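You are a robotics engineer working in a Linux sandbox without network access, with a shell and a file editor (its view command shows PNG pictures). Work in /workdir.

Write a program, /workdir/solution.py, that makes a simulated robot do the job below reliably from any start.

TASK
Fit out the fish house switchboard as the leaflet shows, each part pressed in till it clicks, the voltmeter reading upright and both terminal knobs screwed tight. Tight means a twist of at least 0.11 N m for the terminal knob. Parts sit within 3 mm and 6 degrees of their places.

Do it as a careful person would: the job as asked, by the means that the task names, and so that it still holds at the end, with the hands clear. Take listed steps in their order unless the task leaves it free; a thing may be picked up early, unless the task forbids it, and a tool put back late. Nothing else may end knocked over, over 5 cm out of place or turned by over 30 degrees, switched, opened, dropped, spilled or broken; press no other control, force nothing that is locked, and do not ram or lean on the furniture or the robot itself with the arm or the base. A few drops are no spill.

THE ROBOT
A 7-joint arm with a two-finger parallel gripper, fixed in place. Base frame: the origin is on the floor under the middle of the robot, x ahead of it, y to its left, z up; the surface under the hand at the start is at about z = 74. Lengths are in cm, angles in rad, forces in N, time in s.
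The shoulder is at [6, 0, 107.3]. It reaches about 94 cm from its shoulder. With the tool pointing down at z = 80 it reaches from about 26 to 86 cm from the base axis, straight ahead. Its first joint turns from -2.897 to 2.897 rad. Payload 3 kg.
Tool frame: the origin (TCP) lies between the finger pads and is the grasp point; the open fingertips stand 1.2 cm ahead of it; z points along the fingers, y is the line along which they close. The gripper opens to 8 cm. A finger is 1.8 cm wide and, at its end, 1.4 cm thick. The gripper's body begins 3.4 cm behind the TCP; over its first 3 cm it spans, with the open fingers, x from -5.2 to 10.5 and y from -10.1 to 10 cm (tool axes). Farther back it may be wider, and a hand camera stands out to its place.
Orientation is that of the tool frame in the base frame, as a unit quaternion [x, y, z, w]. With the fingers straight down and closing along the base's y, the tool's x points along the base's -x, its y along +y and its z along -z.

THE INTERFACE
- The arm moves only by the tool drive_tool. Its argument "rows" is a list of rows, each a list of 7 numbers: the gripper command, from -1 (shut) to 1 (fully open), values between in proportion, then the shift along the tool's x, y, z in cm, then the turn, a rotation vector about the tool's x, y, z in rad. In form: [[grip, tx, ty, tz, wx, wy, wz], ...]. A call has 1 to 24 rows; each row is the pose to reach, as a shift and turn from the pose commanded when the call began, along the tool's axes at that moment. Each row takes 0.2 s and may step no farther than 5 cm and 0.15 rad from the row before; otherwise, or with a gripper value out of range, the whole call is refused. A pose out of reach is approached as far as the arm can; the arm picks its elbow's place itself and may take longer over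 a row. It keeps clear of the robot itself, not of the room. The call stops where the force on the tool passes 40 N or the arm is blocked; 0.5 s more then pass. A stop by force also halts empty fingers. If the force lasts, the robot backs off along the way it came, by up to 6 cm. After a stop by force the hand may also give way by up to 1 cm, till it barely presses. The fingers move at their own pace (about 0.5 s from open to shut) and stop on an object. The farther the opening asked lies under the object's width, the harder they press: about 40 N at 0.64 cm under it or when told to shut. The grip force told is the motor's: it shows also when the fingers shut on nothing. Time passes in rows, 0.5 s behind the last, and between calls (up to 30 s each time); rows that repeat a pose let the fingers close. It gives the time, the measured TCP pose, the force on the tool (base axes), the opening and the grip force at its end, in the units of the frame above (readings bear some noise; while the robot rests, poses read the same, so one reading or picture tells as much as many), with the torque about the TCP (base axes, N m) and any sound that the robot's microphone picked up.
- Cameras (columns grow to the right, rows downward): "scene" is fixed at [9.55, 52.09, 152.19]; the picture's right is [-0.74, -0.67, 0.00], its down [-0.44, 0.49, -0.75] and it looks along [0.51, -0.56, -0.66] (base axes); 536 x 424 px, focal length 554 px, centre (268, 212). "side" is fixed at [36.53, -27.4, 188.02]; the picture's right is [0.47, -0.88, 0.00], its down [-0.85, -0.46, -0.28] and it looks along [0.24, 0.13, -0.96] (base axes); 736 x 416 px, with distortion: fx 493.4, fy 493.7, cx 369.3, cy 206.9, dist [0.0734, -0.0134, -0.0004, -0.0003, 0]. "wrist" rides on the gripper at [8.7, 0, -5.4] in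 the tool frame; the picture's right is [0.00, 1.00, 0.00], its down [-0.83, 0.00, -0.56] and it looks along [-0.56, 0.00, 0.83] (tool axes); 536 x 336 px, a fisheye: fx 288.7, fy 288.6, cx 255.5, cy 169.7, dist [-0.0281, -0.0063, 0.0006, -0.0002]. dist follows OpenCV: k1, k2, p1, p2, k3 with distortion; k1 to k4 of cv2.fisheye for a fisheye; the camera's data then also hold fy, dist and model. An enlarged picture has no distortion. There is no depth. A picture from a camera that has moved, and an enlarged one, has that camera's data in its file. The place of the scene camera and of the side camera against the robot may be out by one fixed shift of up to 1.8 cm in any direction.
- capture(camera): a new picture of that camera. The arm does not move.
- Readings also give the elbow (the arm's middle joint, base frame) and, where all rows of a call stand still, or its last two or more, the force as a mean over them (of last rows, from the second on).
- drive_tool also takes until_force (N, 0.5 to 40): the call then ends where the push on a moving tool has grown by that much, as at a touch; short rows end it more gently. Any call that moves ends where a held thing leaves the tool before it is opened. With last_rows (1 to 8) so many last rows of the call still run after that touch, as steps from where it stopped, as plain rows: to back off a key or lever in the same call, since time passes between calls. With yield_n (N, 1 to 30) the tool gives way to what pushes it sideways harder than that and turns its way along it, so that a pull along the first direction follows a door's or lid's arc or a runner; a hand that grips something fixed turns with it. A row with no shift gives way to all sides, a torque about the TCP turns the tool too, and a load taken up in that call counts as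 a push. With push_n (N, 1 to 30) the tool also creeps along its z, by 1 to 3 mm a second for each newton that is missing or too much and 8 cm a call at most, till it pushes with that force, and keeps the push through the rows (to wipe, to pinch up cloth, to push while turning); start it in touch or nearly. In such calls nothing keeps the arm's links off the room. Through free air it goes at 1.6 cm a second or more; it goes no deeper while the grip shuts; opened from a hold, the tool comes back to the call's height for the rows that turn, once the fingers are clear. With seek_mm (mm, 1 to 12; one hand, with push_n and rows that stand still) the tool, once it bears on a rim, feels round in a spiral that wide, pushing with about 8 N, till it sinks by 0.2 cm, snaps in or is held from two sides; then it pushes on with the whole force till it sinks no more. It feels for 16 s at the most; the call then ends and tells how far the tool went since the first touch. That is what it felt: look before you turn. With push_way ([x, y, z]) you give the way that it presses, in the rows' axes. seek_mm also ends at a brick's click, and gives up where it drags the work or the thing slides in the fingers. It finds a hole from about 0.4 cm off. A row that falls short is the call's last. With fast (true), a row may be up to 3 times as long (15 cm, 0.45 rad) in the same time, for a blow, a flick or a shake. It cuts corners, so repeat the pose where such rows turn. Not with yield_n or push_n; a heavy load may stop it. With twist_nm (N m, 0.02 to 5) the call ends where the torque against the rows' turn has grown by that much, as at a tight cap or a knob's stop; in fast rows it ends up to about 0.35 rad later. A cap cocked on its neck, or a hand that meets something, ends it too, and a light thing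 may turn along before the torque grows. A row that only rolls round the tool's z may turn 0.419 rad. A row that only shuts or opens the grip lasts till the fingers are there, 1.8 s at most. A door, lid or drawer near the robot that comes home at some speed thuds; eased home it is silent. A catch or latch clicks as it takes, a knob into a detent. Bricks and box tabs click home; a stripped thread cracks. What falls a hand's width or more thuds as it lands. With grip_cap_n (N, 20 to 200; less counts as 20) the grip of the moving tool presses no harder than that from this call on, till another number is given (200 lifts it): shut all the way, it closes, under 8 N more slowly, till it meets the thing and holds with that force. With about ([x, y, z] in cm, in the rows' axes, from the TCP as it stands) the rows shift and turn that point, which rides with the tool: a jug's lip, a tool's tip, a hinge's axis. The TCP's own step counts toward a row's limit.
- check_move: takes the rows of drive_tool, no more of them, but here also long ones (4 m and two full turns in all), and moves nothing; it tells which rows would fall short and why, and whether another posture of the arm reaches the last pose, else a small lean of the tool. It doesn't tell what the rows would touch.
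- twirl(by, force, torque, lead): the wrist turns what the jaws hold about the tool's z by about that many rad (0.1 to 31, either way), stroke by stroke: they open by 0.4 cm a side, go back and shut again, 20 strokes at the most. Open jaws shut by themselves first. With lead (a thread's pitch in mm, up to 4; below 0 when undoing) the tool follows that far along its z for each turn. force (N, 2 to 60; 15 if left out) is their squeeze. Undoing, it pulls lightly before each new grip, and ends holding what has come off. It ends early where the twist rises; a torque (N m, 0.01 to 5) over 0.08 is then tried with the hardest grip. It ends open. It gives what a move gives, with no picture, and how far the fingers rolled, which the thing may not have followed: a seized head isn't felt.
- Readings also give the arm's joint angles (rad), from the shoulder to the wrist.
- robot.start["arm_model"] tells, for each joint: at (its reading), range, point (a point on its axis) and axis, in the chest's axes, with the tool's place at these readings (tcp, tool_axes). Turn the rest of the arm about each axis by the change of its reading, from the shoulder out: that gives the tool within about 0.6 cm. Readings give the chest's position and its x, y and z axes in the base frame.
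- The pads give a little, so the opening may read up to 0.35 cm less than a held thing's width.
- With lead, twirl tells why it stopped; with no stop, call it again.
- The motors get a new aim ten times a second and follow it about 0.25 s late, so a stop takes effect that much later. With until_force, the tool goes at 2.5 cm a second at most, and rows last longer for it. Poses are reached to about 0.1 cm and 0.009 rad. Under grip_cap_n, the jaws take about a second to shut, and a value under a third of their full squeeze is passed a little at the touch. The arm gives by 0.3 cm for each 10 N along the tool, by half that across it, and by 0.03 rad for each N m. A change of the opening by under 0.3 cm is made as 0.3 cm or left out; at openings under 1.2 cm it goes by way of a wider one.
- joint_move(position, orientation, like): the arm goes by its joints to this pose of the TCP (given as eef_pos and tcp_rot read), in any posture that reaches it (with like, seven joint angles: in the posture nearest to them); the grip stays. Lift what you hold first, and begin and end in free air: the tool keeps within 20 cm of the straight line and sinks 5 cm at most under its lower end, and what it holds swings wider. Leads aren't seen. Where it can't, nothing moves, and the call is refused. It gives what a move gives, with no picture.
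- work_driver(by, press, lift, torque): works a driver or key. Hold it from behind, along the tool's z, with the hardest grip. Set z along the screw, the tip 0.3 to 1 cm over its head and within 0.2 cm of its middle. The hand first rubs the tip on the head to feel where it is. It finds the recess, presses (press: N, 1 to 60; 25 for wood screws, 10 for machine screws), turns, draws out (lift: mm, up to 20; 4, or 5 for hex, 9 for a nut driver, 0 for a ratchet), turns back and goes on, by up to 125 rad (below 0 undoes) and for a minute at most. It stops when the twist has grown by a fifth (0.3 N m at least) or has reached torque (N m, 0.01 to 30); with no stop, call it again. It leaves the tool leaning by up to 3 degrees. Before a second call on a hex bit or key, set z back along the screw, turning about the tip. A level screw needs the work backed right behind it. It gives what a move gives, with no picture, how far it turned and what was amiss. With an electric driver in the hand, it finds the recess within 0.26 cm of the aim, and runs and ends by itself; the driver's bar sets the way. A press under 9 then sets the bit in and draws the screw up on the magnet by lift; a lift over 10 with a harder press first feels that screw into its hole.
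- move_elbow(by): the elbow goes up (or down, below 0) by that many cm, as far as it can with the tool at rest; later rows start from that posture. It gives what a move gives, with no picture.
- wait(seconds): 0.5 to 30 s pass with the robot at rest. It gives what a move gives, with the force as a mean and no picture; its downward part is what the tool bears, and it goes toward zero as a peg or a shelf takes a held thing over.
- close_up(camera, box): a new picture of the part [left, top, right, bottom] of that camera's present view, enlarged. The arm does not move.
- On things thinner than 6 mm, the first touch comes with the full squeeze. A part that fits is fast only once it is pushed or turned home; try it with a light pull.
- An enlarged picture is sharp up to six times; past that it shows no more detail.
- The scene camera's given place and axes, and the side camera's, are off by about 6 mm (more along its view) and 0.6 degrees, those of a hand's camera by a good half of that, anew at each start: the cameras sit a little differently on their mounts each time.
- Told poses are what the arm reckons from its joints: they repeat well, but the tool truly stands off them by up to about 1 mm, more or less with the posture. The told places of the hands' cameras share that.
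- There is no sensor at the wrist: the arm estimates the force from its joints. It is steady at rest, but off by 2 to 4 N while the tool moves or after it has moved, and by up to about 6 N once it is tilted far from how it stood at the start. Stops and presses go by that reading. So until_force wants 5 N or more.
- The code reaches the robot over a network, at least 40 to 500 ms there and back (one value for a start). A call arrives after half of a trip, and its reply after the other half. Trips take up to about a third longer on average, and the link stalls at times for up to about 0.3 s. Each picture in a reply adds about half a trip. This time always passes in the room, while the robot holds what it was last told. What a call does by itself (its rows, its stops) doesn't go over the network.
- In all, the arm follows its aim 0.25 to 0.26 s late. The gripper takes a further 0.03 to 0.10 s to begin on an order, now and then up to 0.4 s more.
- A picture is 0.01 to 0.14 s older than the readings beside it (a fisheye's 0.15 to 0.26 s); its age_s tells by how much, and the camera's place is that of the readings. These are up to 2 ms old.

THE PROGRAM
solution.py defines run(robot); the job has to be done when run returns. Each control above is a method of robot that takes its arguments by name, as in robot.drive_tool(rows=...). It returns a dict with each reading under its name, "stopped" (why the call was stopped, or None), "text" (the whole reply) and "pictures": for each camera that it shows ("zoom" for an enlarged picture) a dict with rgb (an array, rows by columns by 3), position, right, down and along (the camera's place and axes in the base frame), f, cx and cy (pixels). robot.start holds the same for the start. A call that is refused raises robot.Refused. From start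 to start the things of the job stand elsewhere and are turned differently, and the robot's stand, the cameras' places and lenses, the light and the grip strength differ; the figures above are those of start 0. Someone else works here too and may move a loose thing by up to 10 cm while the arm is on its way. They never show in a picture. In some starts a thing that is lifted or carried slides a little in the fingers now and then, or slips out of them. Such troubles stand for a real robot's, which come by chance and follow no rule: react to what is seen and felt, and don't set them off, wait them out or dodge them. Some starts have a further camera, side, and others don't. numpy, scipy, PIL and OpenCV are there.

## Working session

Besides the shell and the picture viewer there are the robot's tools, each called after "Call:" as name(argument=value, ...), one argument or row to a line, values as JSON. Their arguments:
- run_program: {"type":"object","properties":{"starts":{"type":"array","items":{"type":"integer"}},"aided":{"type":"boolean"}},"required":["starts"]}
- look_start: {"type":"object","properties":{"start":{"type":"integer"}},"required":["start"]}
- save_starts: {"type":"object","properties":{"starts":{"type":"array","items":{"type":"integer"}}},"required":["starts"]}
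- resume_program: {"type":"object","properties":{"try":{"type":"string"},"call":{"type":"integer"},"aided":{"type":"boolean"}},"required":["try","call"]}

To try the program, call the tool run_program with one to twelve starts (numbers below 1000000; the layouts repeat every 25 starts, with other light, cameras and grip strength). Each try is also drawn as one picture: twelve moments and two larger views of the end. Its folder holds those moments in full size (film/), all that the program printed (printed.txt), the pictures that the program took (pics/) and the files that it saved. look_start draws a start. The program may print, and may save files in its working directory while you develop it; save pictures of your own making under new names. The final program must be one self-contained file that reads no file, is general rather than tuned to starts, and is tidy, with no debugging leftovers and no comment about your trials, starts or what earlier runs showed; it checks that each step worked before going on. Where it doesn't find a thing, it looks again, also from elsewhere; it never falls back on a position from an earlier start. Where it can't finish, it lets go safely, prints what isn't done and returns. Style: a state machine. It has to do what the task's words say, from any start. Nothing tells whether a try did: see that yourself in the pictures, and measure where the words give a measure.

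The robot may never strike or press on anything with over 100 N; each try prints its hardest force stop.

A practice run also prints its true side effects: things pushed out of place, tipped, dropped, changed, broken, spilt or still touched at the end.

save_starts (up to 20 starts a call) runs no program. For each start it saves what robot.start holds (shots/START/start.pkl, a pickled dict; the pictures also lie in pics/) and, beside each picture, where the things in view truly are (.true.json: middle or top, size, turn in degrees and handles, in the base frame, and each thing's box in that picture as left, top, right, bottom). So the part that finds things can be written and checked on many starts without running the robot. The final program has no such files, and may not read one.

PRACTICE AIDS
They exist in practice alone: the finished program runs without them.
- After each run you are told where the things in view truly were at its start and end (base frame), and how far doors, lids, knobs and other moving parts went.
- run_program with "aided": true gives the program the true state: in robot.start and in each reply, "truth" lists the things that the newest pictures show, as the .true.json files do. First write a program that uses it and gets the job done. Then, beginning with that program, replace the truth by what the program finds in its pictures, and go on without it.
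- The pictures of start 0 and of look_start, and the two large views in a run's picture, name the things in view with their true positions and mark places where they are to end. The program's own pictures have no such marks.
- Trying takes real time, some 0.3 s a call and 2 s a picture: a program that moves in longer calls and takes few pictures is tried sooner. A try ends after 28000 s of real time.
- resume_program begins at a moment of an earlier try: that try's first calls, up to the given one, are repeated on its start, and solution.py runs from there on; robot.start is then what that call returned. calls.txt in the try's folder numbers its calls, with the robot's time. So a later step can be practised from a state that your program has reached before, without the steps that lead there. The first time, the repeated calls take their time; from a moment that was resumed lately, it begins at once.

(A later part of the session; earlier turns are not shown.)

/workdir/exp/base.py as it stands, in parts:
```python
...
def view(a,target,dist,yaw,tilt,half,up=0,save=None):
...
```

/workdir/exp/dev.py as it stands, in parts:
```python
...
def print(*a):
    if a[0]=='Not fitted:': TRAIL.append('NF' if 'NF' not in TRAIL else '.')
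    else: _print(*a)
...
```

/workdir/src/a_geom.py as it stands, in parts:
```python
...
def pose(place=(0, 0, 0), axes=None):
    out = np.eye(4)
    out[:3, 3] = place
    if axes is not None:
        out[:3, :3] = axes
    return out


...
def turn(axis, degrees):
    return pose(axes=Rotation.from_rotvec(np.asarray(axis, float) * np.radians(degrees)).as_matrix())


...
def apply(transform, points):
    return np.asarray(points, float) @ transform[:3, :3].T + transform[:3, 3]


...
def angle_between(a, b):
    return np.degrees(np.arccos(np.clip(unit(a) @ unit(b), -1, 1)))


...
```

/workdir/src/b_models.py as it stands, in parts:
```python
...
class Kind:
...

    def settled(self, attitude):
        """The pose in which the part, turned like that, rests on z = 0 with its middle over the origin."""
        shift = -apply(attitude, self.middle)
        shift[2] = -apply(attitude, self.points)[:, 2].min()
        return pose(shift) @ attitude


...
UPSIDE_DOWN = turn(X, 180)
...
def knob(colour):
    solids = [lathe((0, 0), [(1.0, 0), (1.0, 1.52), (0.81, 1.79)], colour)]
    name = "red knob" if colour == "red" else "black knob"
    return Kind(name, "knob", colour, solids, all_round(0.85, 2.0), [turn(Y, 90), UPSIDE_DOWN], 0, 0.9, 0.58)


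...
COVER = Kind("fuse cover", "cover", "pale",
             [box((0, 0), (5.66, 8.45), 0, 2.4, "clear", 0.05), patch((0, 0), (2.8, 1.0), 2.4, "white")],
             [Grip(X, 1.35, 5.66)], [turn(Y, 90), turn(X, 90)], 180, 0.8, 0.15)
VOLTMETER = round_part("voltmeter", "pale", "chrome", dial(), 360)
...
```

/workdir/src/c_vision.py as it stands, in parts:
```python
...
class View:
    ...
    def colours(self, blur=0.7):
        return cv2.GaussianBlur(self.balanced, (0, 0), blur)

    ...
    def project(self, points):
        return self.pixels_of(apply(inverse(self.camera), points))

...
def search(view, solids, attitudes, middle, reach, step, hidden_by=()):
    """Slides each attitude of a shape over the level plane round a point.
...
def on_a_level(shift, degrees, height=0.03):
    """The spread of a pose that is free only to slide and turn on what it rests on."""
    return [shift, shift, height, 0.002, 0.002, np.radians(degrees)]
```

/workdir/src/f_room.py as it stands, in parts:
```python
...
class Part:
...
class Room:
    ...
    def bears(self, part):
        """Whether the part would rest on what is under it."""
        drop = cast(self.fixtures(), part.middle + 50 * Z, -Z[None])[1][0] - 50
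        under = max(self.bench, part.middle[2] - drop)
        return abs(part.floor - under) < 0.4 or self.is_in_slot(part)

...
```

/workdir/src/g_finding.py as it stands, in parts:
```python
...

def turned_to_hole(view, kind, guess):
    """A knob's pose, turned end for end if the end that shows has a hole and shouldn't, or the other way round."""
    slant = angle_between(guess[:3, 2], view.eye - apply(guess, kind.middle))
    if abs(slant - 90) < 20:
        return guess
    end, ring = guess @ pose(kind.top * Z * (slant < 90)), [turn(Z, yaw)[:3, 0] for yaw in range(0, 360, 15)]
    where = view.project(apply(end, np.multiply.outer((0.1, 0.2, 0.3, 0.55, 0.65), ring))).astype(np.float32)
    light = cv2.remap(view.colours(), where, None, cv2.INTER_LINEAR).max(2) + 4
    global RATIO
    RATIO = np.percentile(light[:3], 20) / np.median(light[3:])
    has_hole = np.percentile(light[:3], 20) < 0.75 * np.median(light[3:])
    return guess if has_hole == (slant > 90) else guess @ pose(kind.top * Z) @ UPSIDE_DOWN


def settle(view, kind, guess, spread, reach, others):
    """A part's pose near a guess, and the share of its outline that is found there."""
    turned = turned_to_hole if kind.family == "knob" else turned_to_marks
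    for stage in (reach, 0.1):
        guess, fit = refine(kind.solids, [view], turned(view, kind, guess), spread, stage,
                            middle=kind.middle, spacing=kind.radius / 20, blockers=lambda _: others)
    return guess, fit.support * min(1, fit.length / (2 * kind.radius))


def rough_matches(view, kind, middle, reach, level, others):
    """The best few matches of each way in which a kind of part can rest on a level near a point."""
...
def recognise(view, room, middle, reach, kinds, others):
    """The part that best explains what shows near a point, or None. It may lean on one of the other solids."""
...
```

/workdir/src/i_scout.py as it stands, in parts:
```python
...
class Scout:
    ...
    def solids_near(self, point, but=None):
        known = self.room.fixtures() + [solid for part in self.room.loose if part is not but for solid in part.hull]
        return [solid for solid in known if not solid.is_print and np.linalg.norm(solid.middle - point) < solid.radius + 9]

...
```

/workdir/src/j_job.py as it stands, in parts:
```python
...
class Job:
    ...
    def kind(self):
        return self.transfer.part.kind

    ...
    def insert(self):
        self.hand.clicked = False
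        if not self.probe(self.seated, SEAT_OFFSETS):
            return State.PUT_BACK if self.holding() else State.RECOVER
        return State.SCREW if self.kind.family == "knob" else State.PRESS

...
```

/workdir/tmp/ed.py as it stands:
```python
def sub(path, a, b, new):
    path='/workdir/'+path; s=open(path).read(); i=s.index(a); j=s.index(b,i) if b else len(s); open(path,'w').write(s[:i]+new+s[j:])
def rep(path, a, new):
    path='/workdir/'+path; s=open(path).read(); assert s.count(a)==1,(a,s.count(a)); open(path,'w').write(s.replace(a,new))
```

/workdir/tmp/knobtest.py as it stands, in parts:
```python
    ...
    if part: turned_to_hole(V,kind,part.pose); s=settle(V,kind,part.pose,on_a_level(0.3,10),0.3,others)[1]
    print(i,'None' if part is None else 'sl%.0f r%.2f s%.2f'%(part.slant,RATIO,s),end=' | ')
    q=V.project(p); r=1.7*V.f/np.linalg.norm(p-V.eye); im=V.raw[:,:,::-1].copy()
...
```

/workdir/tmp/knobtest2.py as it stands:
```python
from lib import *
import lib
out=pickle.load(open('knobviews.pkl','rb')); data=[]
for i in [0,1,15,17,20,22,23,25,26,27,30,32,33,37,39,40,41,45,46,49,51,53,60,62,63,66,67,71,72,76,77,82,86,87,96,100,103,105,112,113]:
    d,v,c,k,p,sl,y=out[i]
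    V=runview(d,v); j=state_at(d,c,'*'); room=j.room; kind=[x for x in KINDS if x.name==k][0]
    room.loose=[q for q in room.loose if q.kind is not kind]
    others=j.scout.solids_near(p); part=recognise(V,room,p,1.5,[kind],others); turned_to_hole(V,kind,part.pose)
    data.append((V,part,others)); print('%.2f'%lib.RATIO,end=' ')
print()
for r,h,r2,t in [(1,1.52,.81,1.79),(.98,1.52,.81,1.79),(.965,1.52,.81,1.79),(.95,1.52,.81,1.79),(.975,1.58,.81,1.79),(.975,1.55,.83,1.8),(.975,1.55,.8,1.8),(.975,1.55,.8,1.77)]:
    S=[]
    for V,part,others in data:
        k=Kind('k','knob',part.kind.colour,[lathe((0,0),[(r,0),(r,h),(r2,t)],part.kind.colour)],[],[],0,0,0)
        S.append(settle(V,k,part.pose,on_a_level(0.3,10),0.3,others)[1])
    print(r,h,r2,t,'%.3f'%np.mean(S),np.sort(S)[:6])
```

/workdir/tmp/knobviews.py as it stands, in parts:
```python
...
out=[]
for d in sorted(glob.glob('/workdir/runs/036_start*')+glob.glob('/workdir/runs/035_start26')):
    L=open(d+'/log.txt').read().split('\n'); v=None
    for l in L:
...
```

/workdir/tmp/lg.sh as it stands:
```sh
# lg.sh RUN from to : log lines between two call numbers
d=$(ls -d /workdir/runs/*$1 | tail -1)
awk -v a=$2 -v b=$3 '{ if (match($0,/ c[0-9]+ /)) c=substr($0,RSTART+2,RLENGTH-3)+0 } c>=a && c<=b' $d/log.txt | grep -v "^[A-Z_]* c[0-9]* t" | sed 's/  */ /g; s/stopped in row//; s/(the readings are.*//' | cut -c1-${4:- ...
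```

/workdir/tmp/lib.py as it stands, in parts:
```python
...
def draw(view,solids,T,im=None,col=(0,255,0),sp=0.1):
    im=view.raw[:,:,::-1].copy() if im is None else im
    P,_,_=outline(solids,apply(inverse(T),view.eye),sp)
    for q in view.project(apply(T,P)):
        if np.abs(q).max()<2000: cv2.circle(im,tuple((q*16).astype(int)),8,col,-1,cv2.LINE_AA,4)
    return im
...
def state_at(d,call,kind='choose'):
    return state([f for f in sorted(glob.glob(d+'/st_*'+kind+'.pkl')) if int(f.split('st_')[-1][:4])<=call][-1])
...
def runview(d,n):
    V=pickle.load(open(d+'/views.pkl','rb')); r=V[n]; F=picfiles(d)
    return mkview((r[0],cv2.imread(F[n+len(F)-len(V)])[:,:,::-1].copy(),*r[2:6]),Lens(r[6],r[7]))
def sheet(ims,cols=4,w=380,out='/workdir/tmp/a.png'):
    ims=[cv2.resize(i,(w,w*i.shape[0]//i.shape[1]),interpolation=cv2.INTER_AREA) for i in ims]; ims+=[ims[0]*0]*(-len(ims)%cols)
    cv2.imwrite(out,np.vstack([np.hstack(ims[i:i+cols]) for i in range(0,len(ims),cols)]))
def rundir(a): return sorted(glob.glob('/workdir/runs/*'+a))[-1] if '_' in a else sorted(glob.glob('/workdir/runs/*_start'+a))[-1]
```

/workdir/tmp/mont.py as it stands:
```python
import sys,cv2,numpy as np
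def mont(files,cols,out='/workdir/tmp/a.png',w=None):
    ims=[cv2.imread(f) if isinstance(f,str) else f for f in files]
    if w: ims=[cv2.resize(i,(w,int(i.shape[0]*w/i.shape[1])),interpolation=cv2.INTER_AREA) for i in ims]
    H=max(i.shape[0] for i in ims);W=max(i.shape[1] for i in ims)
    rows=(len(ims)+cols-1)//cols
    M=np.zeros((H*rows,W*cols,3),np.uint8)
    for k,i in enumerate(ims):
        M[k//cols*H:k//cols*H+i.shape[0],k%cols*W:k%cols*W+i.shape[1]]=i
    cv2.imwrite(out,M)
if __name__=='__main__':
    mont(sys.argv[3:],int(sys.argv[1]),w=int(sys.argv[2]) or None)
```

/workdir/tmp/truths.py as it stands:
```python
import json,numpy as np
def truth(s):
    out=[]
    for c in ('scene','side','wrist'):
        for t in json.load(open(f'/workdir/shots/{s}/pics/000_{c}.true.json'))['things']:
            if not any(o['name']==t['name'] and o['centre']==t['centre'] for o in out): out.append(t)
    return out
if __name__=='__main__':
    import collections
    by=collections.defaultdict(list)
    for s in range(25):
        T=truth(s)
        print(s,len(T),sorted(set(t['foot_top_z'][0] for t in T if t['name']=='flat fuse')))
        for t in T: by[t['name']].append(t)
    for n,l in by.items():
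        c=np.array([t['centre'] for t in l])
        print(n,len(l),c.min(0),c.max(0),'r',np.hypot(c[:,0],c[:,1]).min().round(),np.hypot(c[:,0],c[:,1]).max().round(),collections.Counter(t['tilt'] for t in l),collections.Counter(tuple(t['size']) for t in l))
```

```bash
cd /workdir/tmp; sed -i 's/^for r,h,r2,t in .*/for r,h,r2,t in [(.985,1.58,.81,1.79),(.985,1.62,.81,1.79),(.98,1.6,.81,1.8),(.98,1.6,.79,1.8),(.99,1.6,.8,1.8),(.985,1.6,.8,1.8)]:/' knobtest2.py; OMP_NUM_THREADS=1 python knobtest2.py | tail -6
```

```text
0.985 1.58 0.81 1.79 0.942 [0.78 0.79 0.82 0.84 0.85 0.86]
0.985 1.62 0.81 1.79 0.918 [0.76 0.79 0.82 0.84 0.84 0.85]
0.98 1.6 0.81 1.8 0.941 [0.77 0.79 0.79 0.8  0.83 0.83]
0.98 1.6 0.79 1.8 0.941 [0.77 0.79 0.79 0.82 0.83 0.83]
0.99 1.6 0.8 1.8 0.909 [0.72 0.76 0.78 0.78 0.79 0.82]
0.985 1.6 0.8 1.8 0.932 [0.76 0.79 0.83 0.83 0.85 0.86]
```

```bash
cd /workdir; for s in 51:1437 52:1877 54:1296; do r=${s%:*}; c=${s#*:}; echo == $r; sh tmp/lg.sh 036_start$r $((c-1)) $((c+45)) 170 | grep -v "rows 1 at\|swing" | head -34; done
```

```text
== 51
 DROP c1437 fuse cover [ 62.92 -15.38 85.75] board [23.42 -1.11 7.57] 
 c1440 look v208
 c1441 look v209 [ 55.09 -19. 75.74] 9
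 rack fit [-0.06 0.05 0. ] -0.35 0.47 len 65 [ 55.03 -18.95 75.75]
 c1442 look v210 [ 68.91 -11.53 74.97] 6.850966368556468
 recognise at [ 68.91 -11.53 74.97] -> None
 c1445 look v211
 c1448 look v212
 c1449 look v213 [ 68.51 -11.72 74.97] 7.036608740875918
 recognise at [ 68.51 -11.72 74.97] -> fuse cover [ 68.62 -11.64 75.2 ] sl0 y108
 c1452 look v214
 c1453 look v215 [ 68.44 -12.39 74.97] 7.036657893066026
 recognise at [ 68.44 -12.39 74.97] -> fuse cover [ 68.62 -11.68 75.19] sl0 y108
 c1456 look v216
 c1457 look v217 [ 68.48 -12.38 74.97] 7.016639994451363
 recognise at [ 68.48 -12.38 74.97] -> fuse cover [ 68.62 -11.69 75.19] sl0 y108
 c1460 look v218
 c1461 look v219 [ 68.5 -12.38 74.97] 7.02053229851197
 recognise at [ 68.5 -12.38 74.97] -> fuse cover [ 68.62 -11.69 75.19] sl0 y108
== 52
 DROP c1877 fuse cover [66.03 8.58 86.08] board [ 9.3 -2.95 7.86] 
 c1880 look v364
 c1881 look v365 [59.99 -9.1 75.8 ] 9
 rack fit [ 0.04 -0.09 -0.01] -0.35 0.69 len 65 [60.03 -9.19 75.8 ]
 c1882 look v366 [68.72 -6.4 75.02] 7.185883312537305
 recognise at [68.72 -6.4 75.02] -> fuse cover [68.49 -6.09 75.24] sl0 y85
 >> 16 fuse cover [68.49 -6.09 75.24] sl0 y85 -> board [65.99 8.58 78.82] tilt 0 width 5.66
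 c1886 look v367 [68.49 -6.09 75.24] 6.724894735781765
 recognise at [68.49 -6.09 75.24] -> fuse cover [68.55 -5.98 75.29] sl0 y85
 look_again fuse cover [68.49 -6.09 75.24] sl0 y85 -> fuse cover [68.55 -5.98 75.29] sl0 y85 0.11
 c1888 t2603 rows 5u at [68.57 -6. 76.27] err [ 0.02 -0.02 -0.02] 0.4 F [-2. -0.5 1.9] w 6.98 
 c1890 t2606 rows 2 at [68.57 -5.96 82.16] err [0.02 0.02 0.07] 0.3 F [-2.2 0.1 -0.8] w 5.62 
 c1895 look v368 [65.99 8.58 81.12] 7.224894735781765
 in hand [ 0.02 -0.03 0.03] [-0.15 0.27 -0.19] 0.65
 board fit [ 0.02 0.02 -0.01] 0.00 0.96 len 39 [69.03 17.9 78.21]
 c1896 t2612 rows 7 at [66.12 8.59 83.09] err [0.13 0.02 1.76] 0.5 F [-12.6 -2.1 36.2] w 5.62 M [-0.06 0.26 0.32] 
 c1897 t2614 rows 7 at [66.25 8.62 83.06] err [ 0.26 -0.11 1.73] 0.8 F [-9.4 -5.8 34.8] w 5.62 M [-0.23 0.2 0.18] 
 c1898 t2616 rows 7 at [66.29 8.61 83.05] err [0.3 0.2 1.72] 0.9 F [-6.6 0.5 33.5] w 5.62 M [0.29 0.16 0.54] 
 c1899 t2618 rows 7 at [66.17 8.58 83.05] err [0.34 0.01 1.72] 0.9 F [-4.6 -3.2 31.2] w 5.62 M [ 0.44 -0.23 0.38] 
 c1900 t2620 rows 7 at [66.44 8.6 83.02] err [0.29 0.03 1.69] 1.0 F [-8.6 -1.1 33.2] w 5.62 M [0.17 0.2 0.29] 
 c1901 t2622 rows 7 at [66.3 8.61 83.03] err [ 0.42 -0.08 1.7 ] 1.0 F [-3.5 -2. 32.4] w 5.62 M [0.23 0.12 0.33] 
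 c1902 t2624 rows 7 at [66.37 8.62 83.02] err [0.26 0.16 1.69] 1.0 F [-7.2 1.6 28.7] w 5.62 M [ 0.07 -0.17 -0.02] 
 c1903 t2626 rows 7 at [66.26 8.58 83.01] err [0.38 0.12 1.68] 1.0 F [-4.5 -1.5 30.2] w 5.62 M [-0.08 0.11 -0.06] 
 c1904 t2628 rows 7 at [66.4 8.6 83. ] err [ 0.29 -0.08 1.67] 1.0 F [-7.5 -1.5 30.5] w 5.62 M [-0.61 0.3 0.22] 
 c1905 t2630 rows 7 at [66.3 8.77 82.99] err [ 0.31 -0.12 1.66] 1.0 F [-6.1 -3.7 31.4] w 5.62 M [-0.13 0.46 -0.05] 
 c1906 t2632 rows 7 at [66.29 8.38 82.99] err [0.3 0.13 1.66] 1.1 F [-6.3 2.5 29.5] w 5.62 M [-0.19 0.04 0.19] 
 c1907 t2634 rows 7 at [66.03 8.53 82.99] err [ 0.36 -0.04 1.66] 0.9 F [-6.2 -1.9 30.4] w 5.62 M [-0.44 0.53 0.38] 
 c1908 t2636 rows 7 at [66.64 8.58 82.97] err [0.33 0.01 1.64] 1.0 F [-9.3 -1.3 29.8] w 5.62 M [ 0.11 -0.15 0.04] 
 c1909 t2638 rows 7 at [66.13 8.71 82.96] err [ 0.36 -0.09 1.63] 1.0 F [-6.7 -3. 29.9] w 5.62 M [-0.03 0.03 0.09] 
 c1910 t2640 rows 7 at [66.5 8.41 82.95] err [0.28 0.06 1.62] 1.0 F [-8.7 0. 31.4] w 5.62 M [-0.3 0.35 -0.16] 
 c1911 t2642 rows 7 at [66.1 8.35 82.94] err [0.33 0. 1.61] 1.0 F [-4.7 -0.3 29.4] w 5.62 M [-0.5 0.36 0. ] 
 c1912 t2644 rows 7 at [66.51 8.72 82.96] err [ 0.29 -0.08 1.63] 1.2 F [-9.9 -5.1 33. ] w 5.62 M [-0.04 0.01 -0.04] 
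 probe -> False [ 0.15 -0.52 1.93]
 c1917 t2652 rows 6u at [52.03 21.84 76.58] err [ 0.03 -0.03 0. ] 0.2 F [-1.9 0.9 0.4] w 5.62 
== 54
 DROP c1296 fuse cover [ 41.28 -45.01 86.04] board [25.57 -2.99 7.83] 
 c1299 look v175
 c1300 look v176 [ 36.18 -41.93 75.75] 9
 rack fit [ 0.09 -0.04 -0.01] 0.48 0.62 len 65 [ 36.27 -41.98 75.74]
 c1301 look v177 [ 37.68 -49.62 74.99] 7.0906143010568705
 recognise at [ 37.68 -49.62 74.99] -> None
 c1302 look v178 [ 62.34 -53.23 74.99] 3.124883474805989
 recognise at [ 62.34 -53.23 74.99] -> None
 c1305 look v179
 c1306 look v180 [ 72.85 -65.86 74.99] 3.404367058425839
 recognise at [ 72.85 -65.86 74.99] -> None
 c1307 look v181 [ 66.25 -59.73 74.99] 3
 recognise at [ 66.25 -59.73 74.99] -> None
 c1308 look v182 [ 58.92 -46.56 74.99] 3
 recognise at [ 58.92 -46.56 74.99] -> None
 c1311 look v183
 c1314 look v184
 c1317 look v185
 c1318 look v186 [ 59.33 -45.64 74.99] 3
 recognise at [ 59.33 -45.64 74.99] -> None
 c1319 look v187 [ 60.64 -44.31 74.99] 3
 recognise at [ 60.64 -44.31 74.99] -> None
 c1320 look v188 [ 62.08 -42.94 74.99] 3
 recognise at [ 62.08 -42.94 74.99] -> None
 c1323 look v189
 c1324 look v190 [ 62.65 -53.09 74.99] 3.1744647881225836
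 recognise at [ 62.65 -53.09 74.99] -> None
 c1325 look v191 [ 74.02 -42.28 74.99] 4.5297251321249385
 recognise at [ 74.02 -42.28 74.99] -> None
 c1326 look v192 [ 54.18 -44.03 74.99] 3.56574340630217
 recognise at [ 54.18 -44.03 74.99] -> None
 c1329 look v193
 c1332 look v194
 c1335 look v195
```

```bash
cd /workdir/tmp; cat > /tmp/e1.py <<'E'
import sys; sys.path.insert(0,'/workdir/tmp')
from ed import sub, rep
rep('src/b_models.py','[(1.0, 0), (1.0, 1.52), (0.81, 1.79)]','[(0.985, 0), (0.985, 1.58), (0.81, 1.79)]')
sub('src/g_finding.py','    global RATIO','    return guess if has_hole','''    has_hole = np.percentile(light[:3], 20) < 0.6 * np.median(light[3:])
''')
E
python /tmp/e1.py; cat > pvs.py <<'E'
from lib import *
ims=[]
for a in sys.argv[1:]:
    r,ns=a.split(':')
    for n in map(int,ns.split(',')):
        im=runview(rundir(r),n).raw[:,:,::-1].copy(); cv2.putText(im,'%s:%d'%(r[-2:],n),(5,30),0,1,(0,255,255),2); ims.append(im)
sheet(ims,min(4,len(ims)),380 if len(ims)>2 else 536)
E
python pvs.py 036_start51:208,210,212,213 036_start52:364,366,367,368 036_start54:175,177,179,183
```

```text
(no output)
```

View /workdir/tmp/a.png

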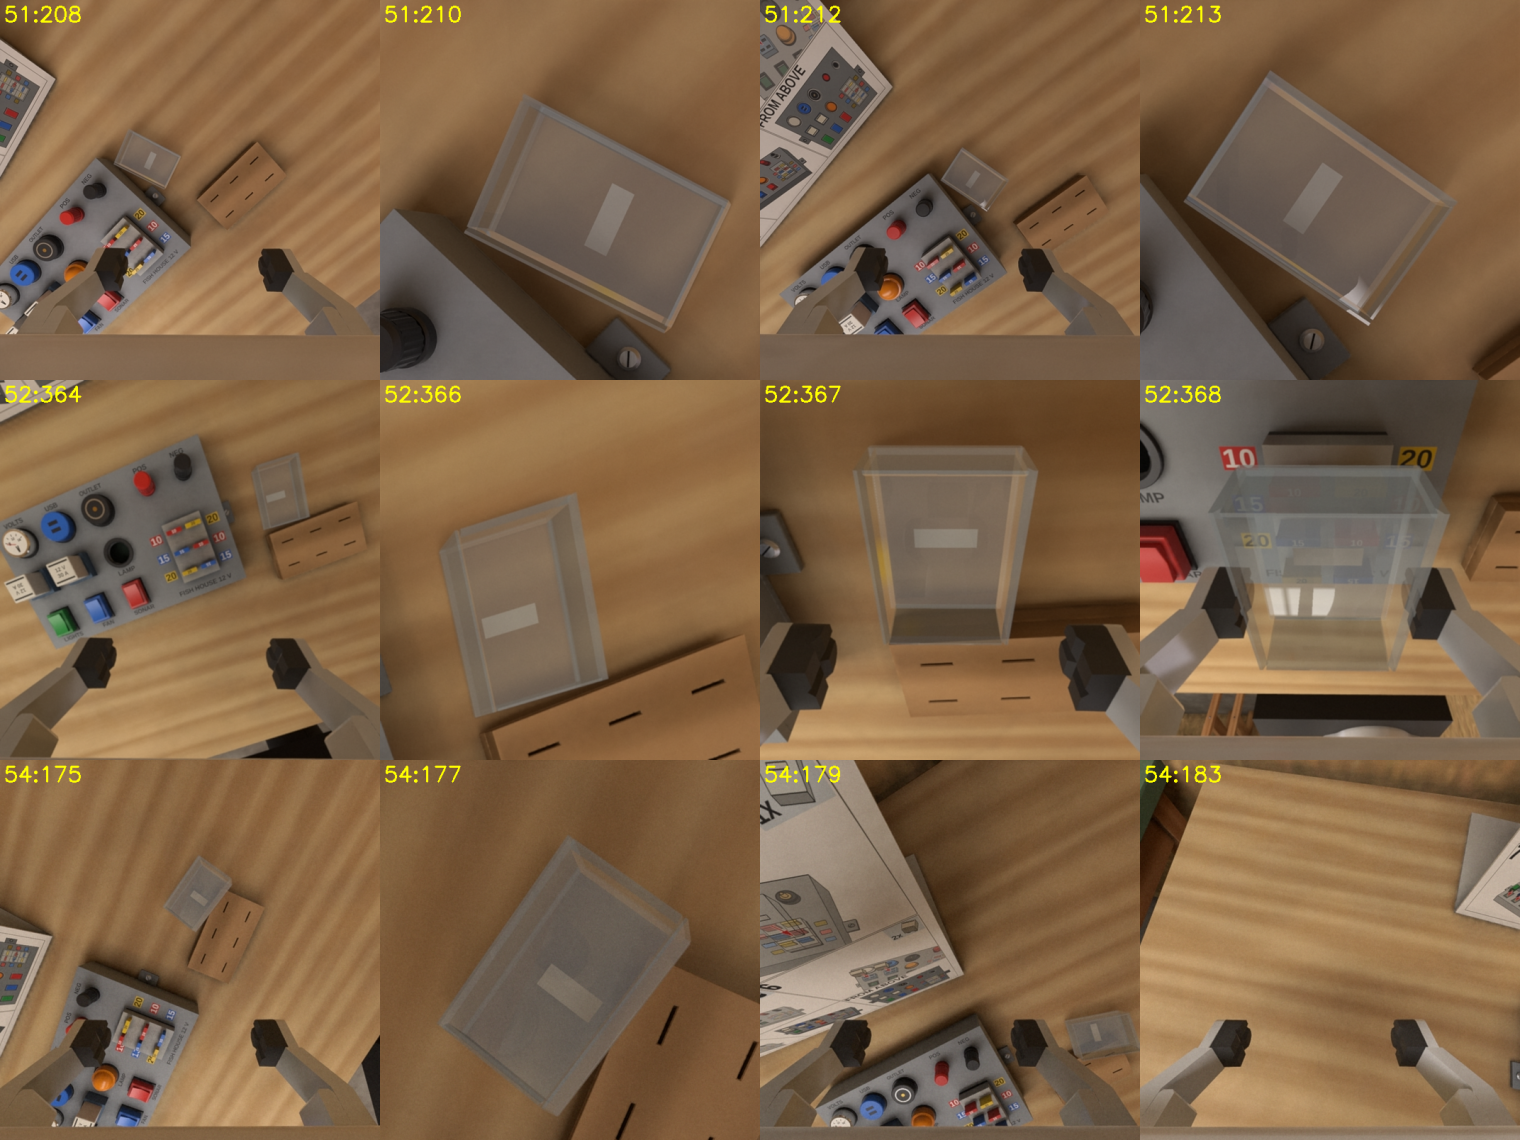

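```bash
cd /workdir/tmp; cat > /tmp/e1.py <<'E'
import sys; sys.path.insert(0,'/workdir/tmp')
from ed import sub, rep
sub('src/g_finding.py','def turned_to_hole','def settle','''def right_way_round(view, kind, guess):
    """A pose turned end for end where need be. A knob has a dark hole in its foot, and a cover dark letters on its top."""
    slant = angle_between(guess[:3, 2], view.eye - apply(guess, kind.middle))
    if abs(slant - 90) < 20:
        return guess
    spots = [(x, y, kind.top * (slant < 90)) for x in np.linspace(-0.55, 0.55, 23) for y in np.linspace(-0.3, 0.3, 13)]
    where = view.project(apply(guess, spots)).astype(np.float32)
    dark, light = np.percentile(cv2.remap(view.colours(), where[None], None, cv2.INTER_LINEAR).max(2) + 4, (12, 85))
    global RATIO; RATIO = dark / light
    shows_top = (dark < 0.55 * light) == (kind.family == "cover")
    return guess if shows_top == (slant < 90) else guess @ pose(kind.top * Z) @ UPSIDE_DOWN


''')
rep('src/g_finding.py','turned = turned_to_hole if kind.family == "knob" else turned_to_marks','turned = right_way_round if kind.family in ("knob", "cover") else turned_to_marks')
rep('src/b_models.py','[turn(Y, 90), turn(X, 90)], 180, 0.8, 0.15)','[turn(Y, 90), turn(X, 90), UPSIDE_DOWN], 180, 0.8, 0.15)')
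E
python /tmp/e1.py; sed -i 's/turned_to_hole/right_way_round/; s/^for r,h,r2,t in .*/for r,h,r2,t in []:/' knobtest2.py; OMP_NUM_THREADS=1 python knobtest2.py
cat > covertest.py <<'E'
from lib import *
import lib,re
out=[]
for d in sorted(glob.glob('/workdir/runs/036_start*')+glob.glob('/workdir/runs/035_start*')):
    L=open(d+'/log.txt').read().split('\n'); v=None; n=0; seen=[]
    for l in L:
        m=re.search(r'c(\d+) look v(\d+)(?: \[(.*?)\] (\S+))?',l)
        if m:
            c,v=int(m[1]),int(m[2])
            if m[3] and (abs(float(m[4])-6.7248)<0.01 or (5.5<float(m[4])<7.22 or 7.23<float(m[4])<7.9) and c>1200):
                p=np.array(m[3].split(),float)
                if sum(np.linalg.norm(p-q)<1.5 for q in seen)<4: out.append((d,v,c,p,float(m[4]))); seen.append(p)
print(len(out)); ims=[]
for i,(d,v,c,p,h) in enumerate(out):
    V=runview(d,v); j=state_at(d,c,'*'); room=j.room
    room.loose=[q for q in room.loose if q.kind is not COVER]; others=j.scout.solids_near(p); lib.RATIO=9
    part=recognise(V,room,p,max(1.5,0.7*(h-1.5)),[COVER],others); im=V.raw[:,:,::-1].copy()
    if part: right_way_round(V,COVER,part.pose); s=settle(V,COVER,part.pose,on_a_level(0.3,10),0.3,others)[1]; draw(V,COVER.solids,part.pose,im)
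    print(i,d[-2:],v,'None' if part is None else 'sl%.0f r%.2f s%.2f'%(part.slant,lib.RATIO,s),end=' | ')
    cv2.putText(im,'%d'%(i),(2,42),0,1.5,(0,255,255),2); ims.append(im)
sheet(ims,9,172)
E
OMP_NUM_THREADS=1 python covertest.py
```

```text
0.97 0.93 0.99 0.96 0.95 0.95 0.13 0.20 0.16 0.05 0.88 0.13 0.10 0.15 0.19 0.11 0.98 0.23 0.06 0.59 0.97 0.98 0.79 0.79 0.98 0.10 0.13 0.82 0.96 0.31 0.30 0.93 0.95 0.95 0.93 0.81 0.88 0.93 0.26 0.13 
96
0 26 66 sl0 r0.40 s0.95 | 1 26 67 sl0 r0.51 s0.87 | 2 34 76 sl0 r0.47 s0.82 | 3 34 77 sl0 r0.47 s0.94 | 4 36 70 sl180 r0.58 s0.78 | 5 37 73 sl0 r0.44 s0.76 | 6 40 63 sl0 r0.50 s0.82 | 7 42 71 sl0 r0.54 s0.80 | 8 42 72 sl0 r0.47 s0.75 | 9 43 68 sl0 r0.52 s0.77 | 10 44 60 sl0 r0.32 s0.91 | 11 45 62 sl0 r0.55 s0.84 | 12 47 61 sl0 r0.41 s0.87 | 13 47 62 sl0 r0.38 s0.92 | 14 48 80 sl0 r0.49 s0.86 | 15 49 61 sl0 r0.51 s0.78 | 16 50 260 None | 17 50 263 sl0 r0.33 s0.88 | 18 50 264 sl0 r0.36 s0.85 | 19 51 181 None | 20 51 189 None | 21 51 193 None | 22 51 204 None | 23 51 207 sl0 r0.38 s0.82 | 24 51 210 sl180 r0.82 s0.95 | 25 51 213 sl180 r0.84 s0.99 | 26 51 215 sl180 r0.99 s0.89 | 27 51 217 sl180 r0.98 s0.88 | 28 52 299 None | 29 52 304 sl180 r9.00 s0.44 | 30 52 312 None | 31 52 319 None | 32 52 329 None | 33 52 338 None | 34 52 343 None | 35 52 350 None | 36 52 359 None | 37 52 362 sl180 r0.62 s0.83 | 38 52 363 sl180 r0.58 s0.82 | 39 52 366 sl180 r0.86 s0.74 | 40 52 367 sl180 r0.99 s0.86 | 41 52 369 sl180 r0.99 s0.86 | 42 52 371 sl180 r0.94 s0.81 | 43 52 373 sl180 r0.99 s0.83 | 44 52 374 sl180 r0.99 s0.83 | 45 52 376 sl180 r0.96 s0.78 | 46 52 378 sl180 r0.99 s0.85 | 47 52 379 sl180 r0.98 s0.87 | 48 52 381 sl180 r0.97 s0.87 | 49 52 383 sl180 r0.97 s0.77 | 50 52 385 sl180 r0.98 s0.79 | 51 52 387 sl180 r0.99 s0.84 | 52 52 388 sl180 r0.98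 s0.79 | 53 53 339 None | 54 53 345 None | 55 53 348 None | 56 53 353 None | 57 53 359 None | 58 53 368 None | 59 53 371 sl180 r0.65 s0.73 | 60 54 171 None | 61 54 174 sl0 r0.56 s0.81 | 62 54 177 None | 63 54 197 None | 64 54 224 None | 65 54 244 None | 66 54 246 None | 67 54 252 None | 68 54 264 None | 69 54 292 None | 70 54 309 None | 71 55 295 None | 72 55 448 None | 73 55 463 None | 74 55 609 None | 75 55 616 sl0 r0.40 s0.77 | 76 55 724 sl0 r0.45 s0.89 | 77 55 725 sl0 r0.45 s0.84 | 78 56 161 sl0 r0.53 s0.90 | 79 57 183 sl180 r0.58 s0.88 | 80 57 187 sl180 r0.59 s0.72 | 81 57 188 sl180 r0.56 s0.91 | 82 58 172 sl0 r0.47 s0.73 | 83 59 330 None | 84 59 335 None | 85 59 341 None | 86 59 346 None | 87 59 355 None | 88 59 363 sl0 r0.38 s0.94 | 89 59 381 sl0 r0.39 s0.94 | 90 59 396 sl0 r0.39 s0.93 | 91 59 413 None | 92 59 416 sl0 r0.47 s0.73 | 93 59 419 None | 94 59 420 sl0 r0.36 s1.00 | 95 59 421 sl0 r0.45 s0.89 | 
```

View /workdir/tmp/a.png

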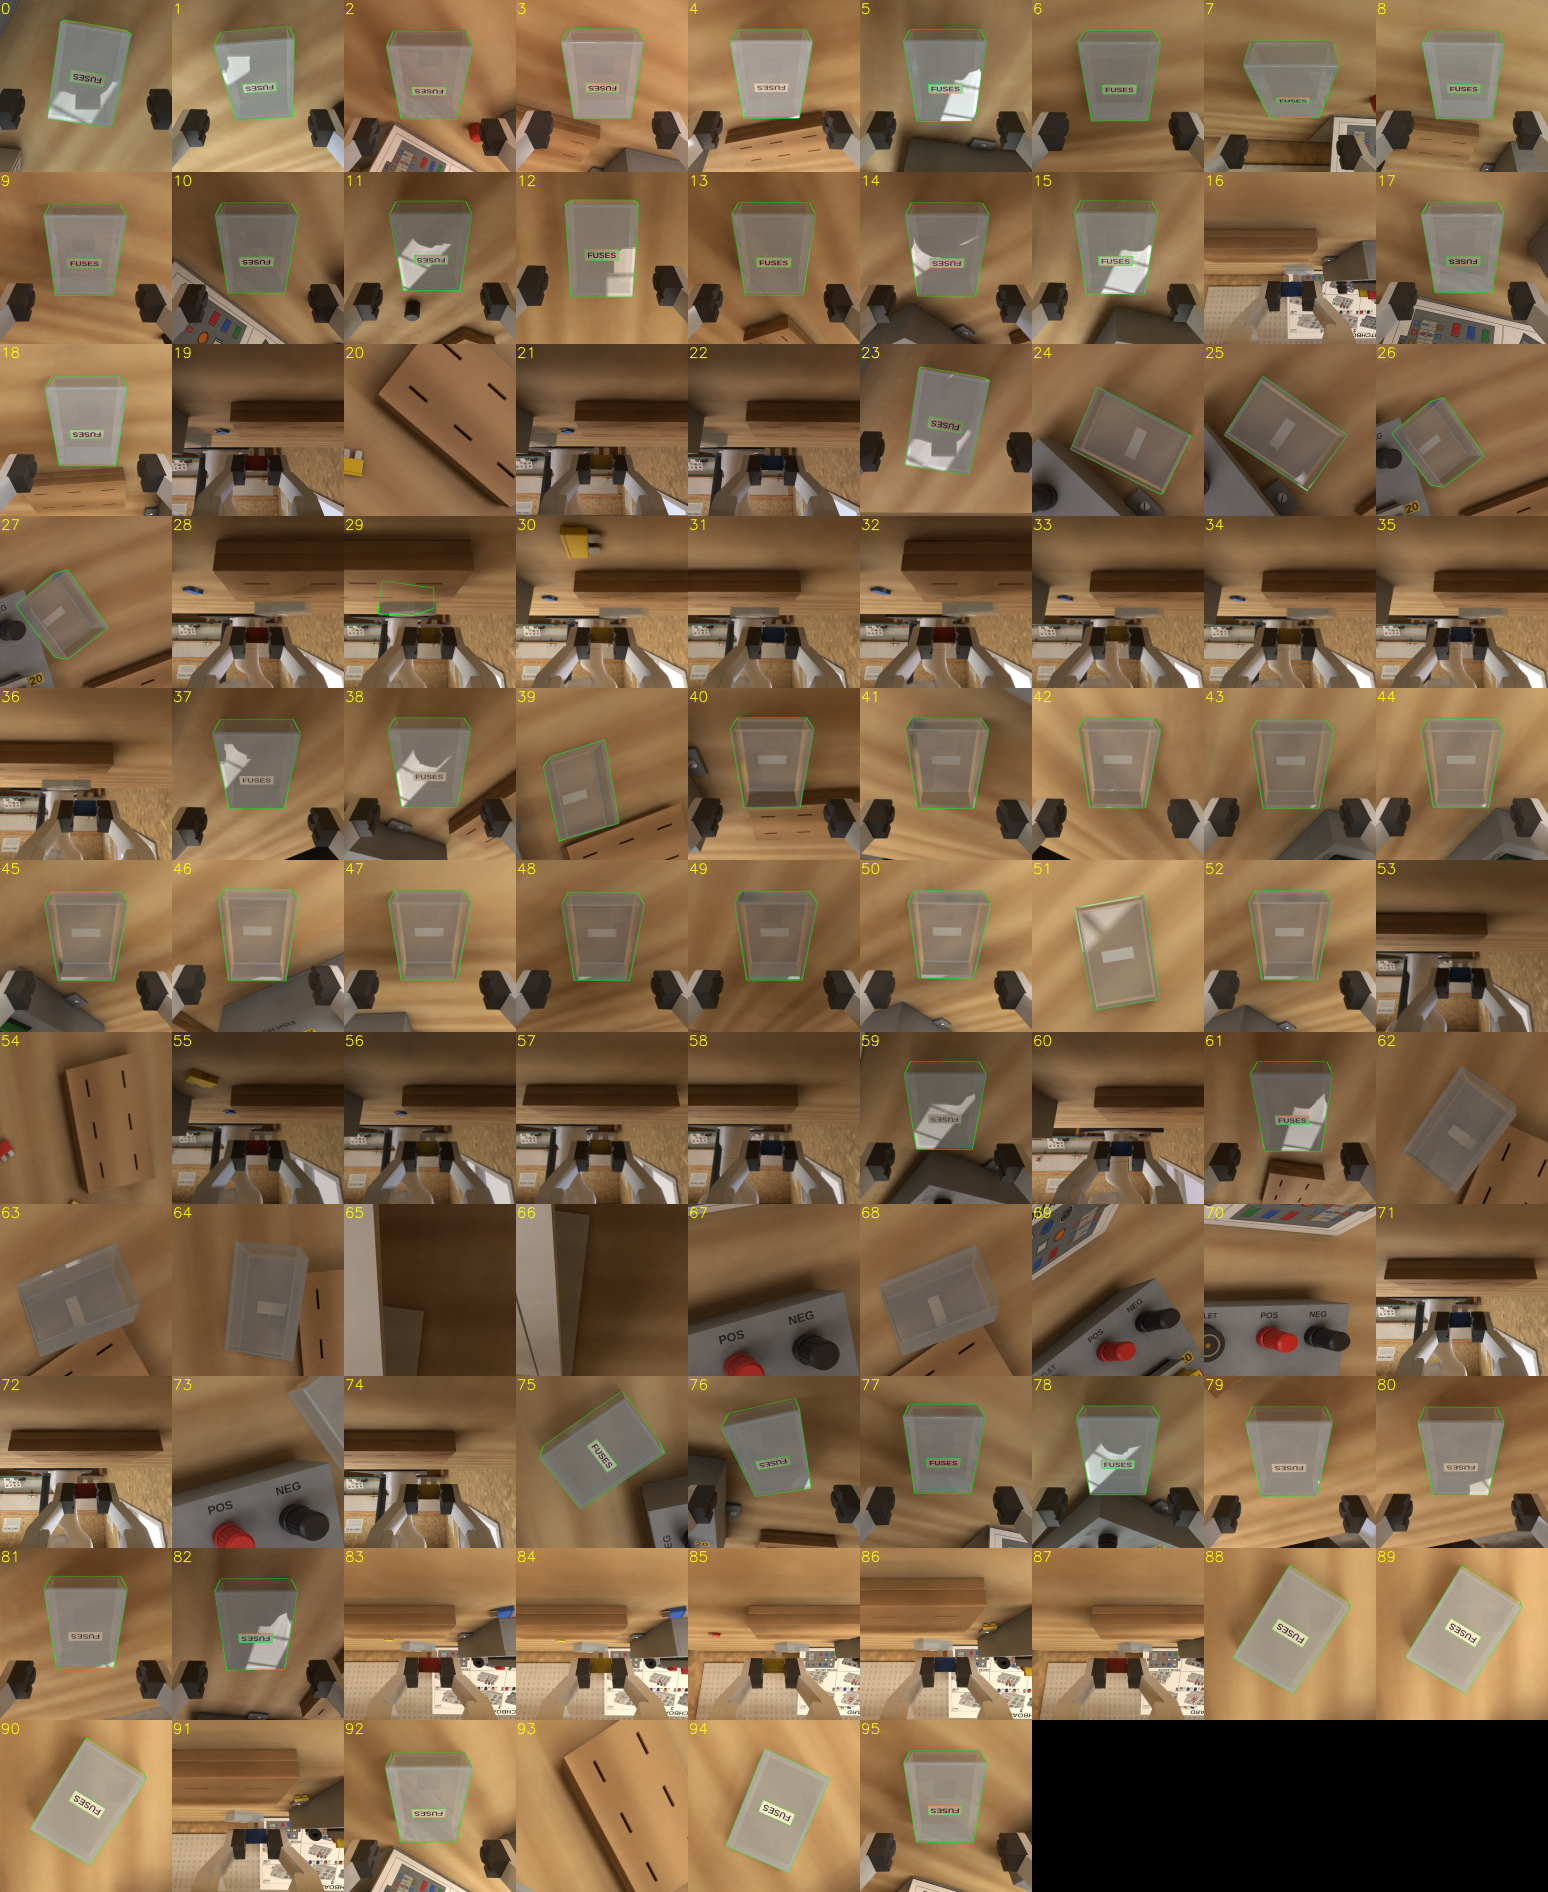

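```bash
cd /workdir/tmp; cat > /tmp/e1.py <<'E'
import sys; sys.path.insert(0,'/workdir/tmp')
from ed import sub, rep
sub('src/g_finding.py','    spots = [(x, y, kind.top','    return guess if shows_top','''    spots = [[(x, y, kind.top * (slant < 90)) for x in np.linspace(-0.6, 0.6, 41)] for y in np.linspace(-0.2, 0.2, 9)]
    where = view.project(apply(guess, np.array(spots))).astype(np.float32)
    light = cv2.remap(view.colours(), where, None, cv2.INTER_LINEAR).max(2) + 4
    on_both_sides = np.minimum(np.maximum.accumulate(light, 1), np.maximum.accumulate(light[:, ::-1], 1)[:, ::-1])
    global RATIO; RATIO = np.percentile(light / on_both_sides, 10)
    shows_top = (np.percentile(light / on_both_sides, 10) < 0.8) == (kind.family == "cover")
''')
E
python /tmp/e1.py;  OMP_NUM_THREADS=1 python knobtest2.py & OMP_NUM_THREADS=1 python covertest.py | tr '|' '\n' | grep -v None | tr '\n' '|'; wait
```

```text
0.98 0.92 0.99 0.96 0.96 0.96 0.13 0.20 0.15 0.06 1.00 0.13 0.09 0.14 0.18 0.10 0.98 0.23 0.07 0.70 0.97 0.99 0.93 0.93 0.99 0.09 0.13 0.98 0.98 0.32 0.28 0.94 0.95 0.97 0.93 0.85 0.86 0.92 0.25 0.12 
96|0 26 66 sl0 r0.39 s0.95 | 1 26 67 sl0 r0.47 s0.87 | 2 34 76 sl0 r0.42 s0.82 | 3 34 77 sl0 r0.42 s0.94 | 4 36 70 sl0 r0.53 s0.78 | 5 37 73 sl0 r0.42 s0.76 | 6 40 63 sl0 r0.46 s0.82 | 7 42 71 sl0 r0.52 s0.80 | 8 42 72 sl0 r0.40 s0.75 | 9 43 68 sl0 r0.46 s0.77 | 10 44 60 sl0 r0.31 s0.91 | 11 45 62 sl0 r0.52 s0.84 | 12 47 61 sl0 r0.40 s0.87 | 13 47 62 sl0 r0.37 s0.92 | 14 48 80 sl0 r0.48 s0.86 | 15 49 61 sl0 r0.51 s0.78 | 17 50 263 sl0 r0.32 s0.88 | 18 50 264 sl0 r0.31 s0.85 | 23 51 207 sl0 r0.38 s0.82 | 24 51 210 sl180 r1.00 s0.95 | 25 51 213 sl180 r0.99 s0.99 | 26 51 215 sl180 r0.99 s0.89 | 27 51 217 sl180 r0.99 s0.88 | 29 52 304 sl180 r9.00 s0.44 | 37 52 362 sl0 r0.60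 s0.80 | 38 52 363 sl0 r0.59 s0.81 | 39 52 366 sl180 r0.99 s0.74 | 40 52 367 sl180 r0.98 s0.86 | 41 52 369 sl180 r0.99 s0.86 | 42 52 371 sl180 r0.99 s0.81 | 43 52 373 sl180 r0.99 s0.83 | 44 52 374 sl180 r0.99 s0.83 | 45 52 376 sl180 r0.99 s0.78 | 46 52 378 sl180 r0.99 s0.85 | 47 52 379 sl180 r0.99 s0.87 | 48 52 381 sl180 r0.99 s0.87 | 49 52 383 sl180 r0.99 s0.77 | 50 52 385 sl180 r0.99 s0.79 | 51 52 387 sl180 r0.99 s0.84 | 52 52 388 sl180 r0.99 s0.79 | 59 53 371 sl0 r0.62 s0.76 | 61 54 174 sl0 r0.54 s0.81 | 75 55 616 sl0 r0.38 s0.77 | 76 55 724 sl0 r0.43 s0.89 | 77 55 725 sl0 r0.38 s0.84 | 78 56 161 sl0 r0.51 s0.90 | 79 57 183 sl0 r0.55 s0.91 | 80 57 187 sl0 r0.54 s0.74 | 81 57 188 sl0 r0.53 s0.91 | 82 58 172 sl0 r0.46 s0.73 | 88 59 363 sl0 r0.37 s0.94 | 89 59 381 sl0 r0.37 s0.94 | 90 59 396 sl0 r0.36 s0.93 | 92 59 416 sl0 r0.42 s0.73 | 94 59 420 sl0 r0.36 s1.00 | 95 59 421 sl0 r0.39 s0.89 | |
```

```bash
cd /workdir/tmp; cat > /tmp/e1.py <<'E'
import sys; sys.path.insert(0,'/workdir/tmp')
from ed import sub, rep
sub('src/g_finding.py','    global RATIO','    return guess if shows_top','''    dip = np.percentile(light / on_both_sides, 10)
    shows_top = dip < 0.85 if kind.family == "cover" else dip > 0.52
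''')
E
python /tmp/e1.py; cat > lean.py <<'E'
from lib import *
import re
def case(run,v):
    d=rundir(run); L=open(d+'/log.txt').read()
    m=re.search(r'c(\d+) look v%d \[(.*?)\] (\S+)'%v,L); c=int(m[1]); p=np.array(m[2].split(),float); h=float(m[3])
    j=state_at(d,c,'*'); return runview(d,v),j,p,h
if __name__=='__main__':
  ims=[]
  for v in (177,197,224,264):
    V,j,p,h=case('036_start54',v); room=j.room; others=j.scout.solids_near(p); reach=0.7*(h-1.5)
    higher=[s for s in others if s.points[:,2].max()>room.bench+0.7]
    G=sorted(rough_matches(V,COVER,p,reach,room.bench,higher),key=lambda m:-m.score)[:4]
    for m in G:
        im=draw(V,COVER.solids,m.pose,col=(0,0,255))
        T,s=settle(V,COVER,m.pose,[0.6,0.6,0.8,0.3,0.3,0.2],1.0,others); P=Part(COVER,T)
        print(v,'%.1f %.2f sl%.0f -> sl%.0f s%.2f'%(m.score,m.share,Part(COVER,m.pose).slant,P.slant,s),P.middle,P.floor, room.bears(Part(COVER,m.pose)))
        ims.append(draw(V,COVER.solids,T,im))
  sheet(ims,8,190)
E
OMP_NUM_THREADS=1 python lean.py
```

```text
177 60.8 0.89 sl0 -> sl175 s0.70 [ 38.04 -49.19  77.23] 75.76639619576314 True
177 60.1 0.92 sl180 -> sl175 s0.70 [ 38.04 -49.19  77.23] 75.76639619576314 True
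177 42.1 0.61 sl0 -> sl168 s0.48 [ 38.67 -47.69  75.38] 73.13181832094692 True
177 41.8 0.63 sl180 -> sl168 s0.48 [ 38.67 -47.69  75.38] 73.13181832094692 True
197 64.2 0.92 sl180 -> sl163 s0.97 [ 38.03 -49.21  76.38] 74.17930204756816 True
197 64.1 0.88 sl0 -> sl163 s0.97 [ 38.03 -49.21  76.38] 74.17930204756816 True
197 44.9 0.61 sl0 -> sl161 s0.57 [ 38.71 -47.79  75.64] 72.99079789762523 True
197 44.1 0.62 sl180 -> sl161 s0.57 [ 38.71 -47.79  75.64] 72.99079789762523 True
224 63.4 0.93 sl180 -> sl164 s0.99 [ 37.99 -49.25  76.33] 74.15079975030399 True
224 63.0 0.88 sl0 -> sl164 s0.99 [ 37.99 -49.25  76.33] 74.15079975030399 True
224 44.4 0.62 sl0 -> sl173 s0.61 [ 38.58 -47.7   75.07] 73.22371769818005 True
224 43.4 0.63 sl180 -> sl173 s0.61 [ 38.58 -47.7   75.07] 73.22371769818005 True
264 62.5 0.91 sl180 -> sl164 s0.97 [ 38.01 -49.25  76.3 ] 74.14252361913687 True
264 62.2 0.87 sl0 -> sl164 s0.97 [ 38.01 -49.25  76.3 ] 74.14237493668759 True
264 43.3 0.61 sl0 -> sl168 s0.57 [ 38.63 -47.78  75.07] 72.91718920347303 True
264 42.4 0.62 sl180 -> sl163 s0.57 [ 38.68 -47.84  75.25] 72.7168403307216 True
```

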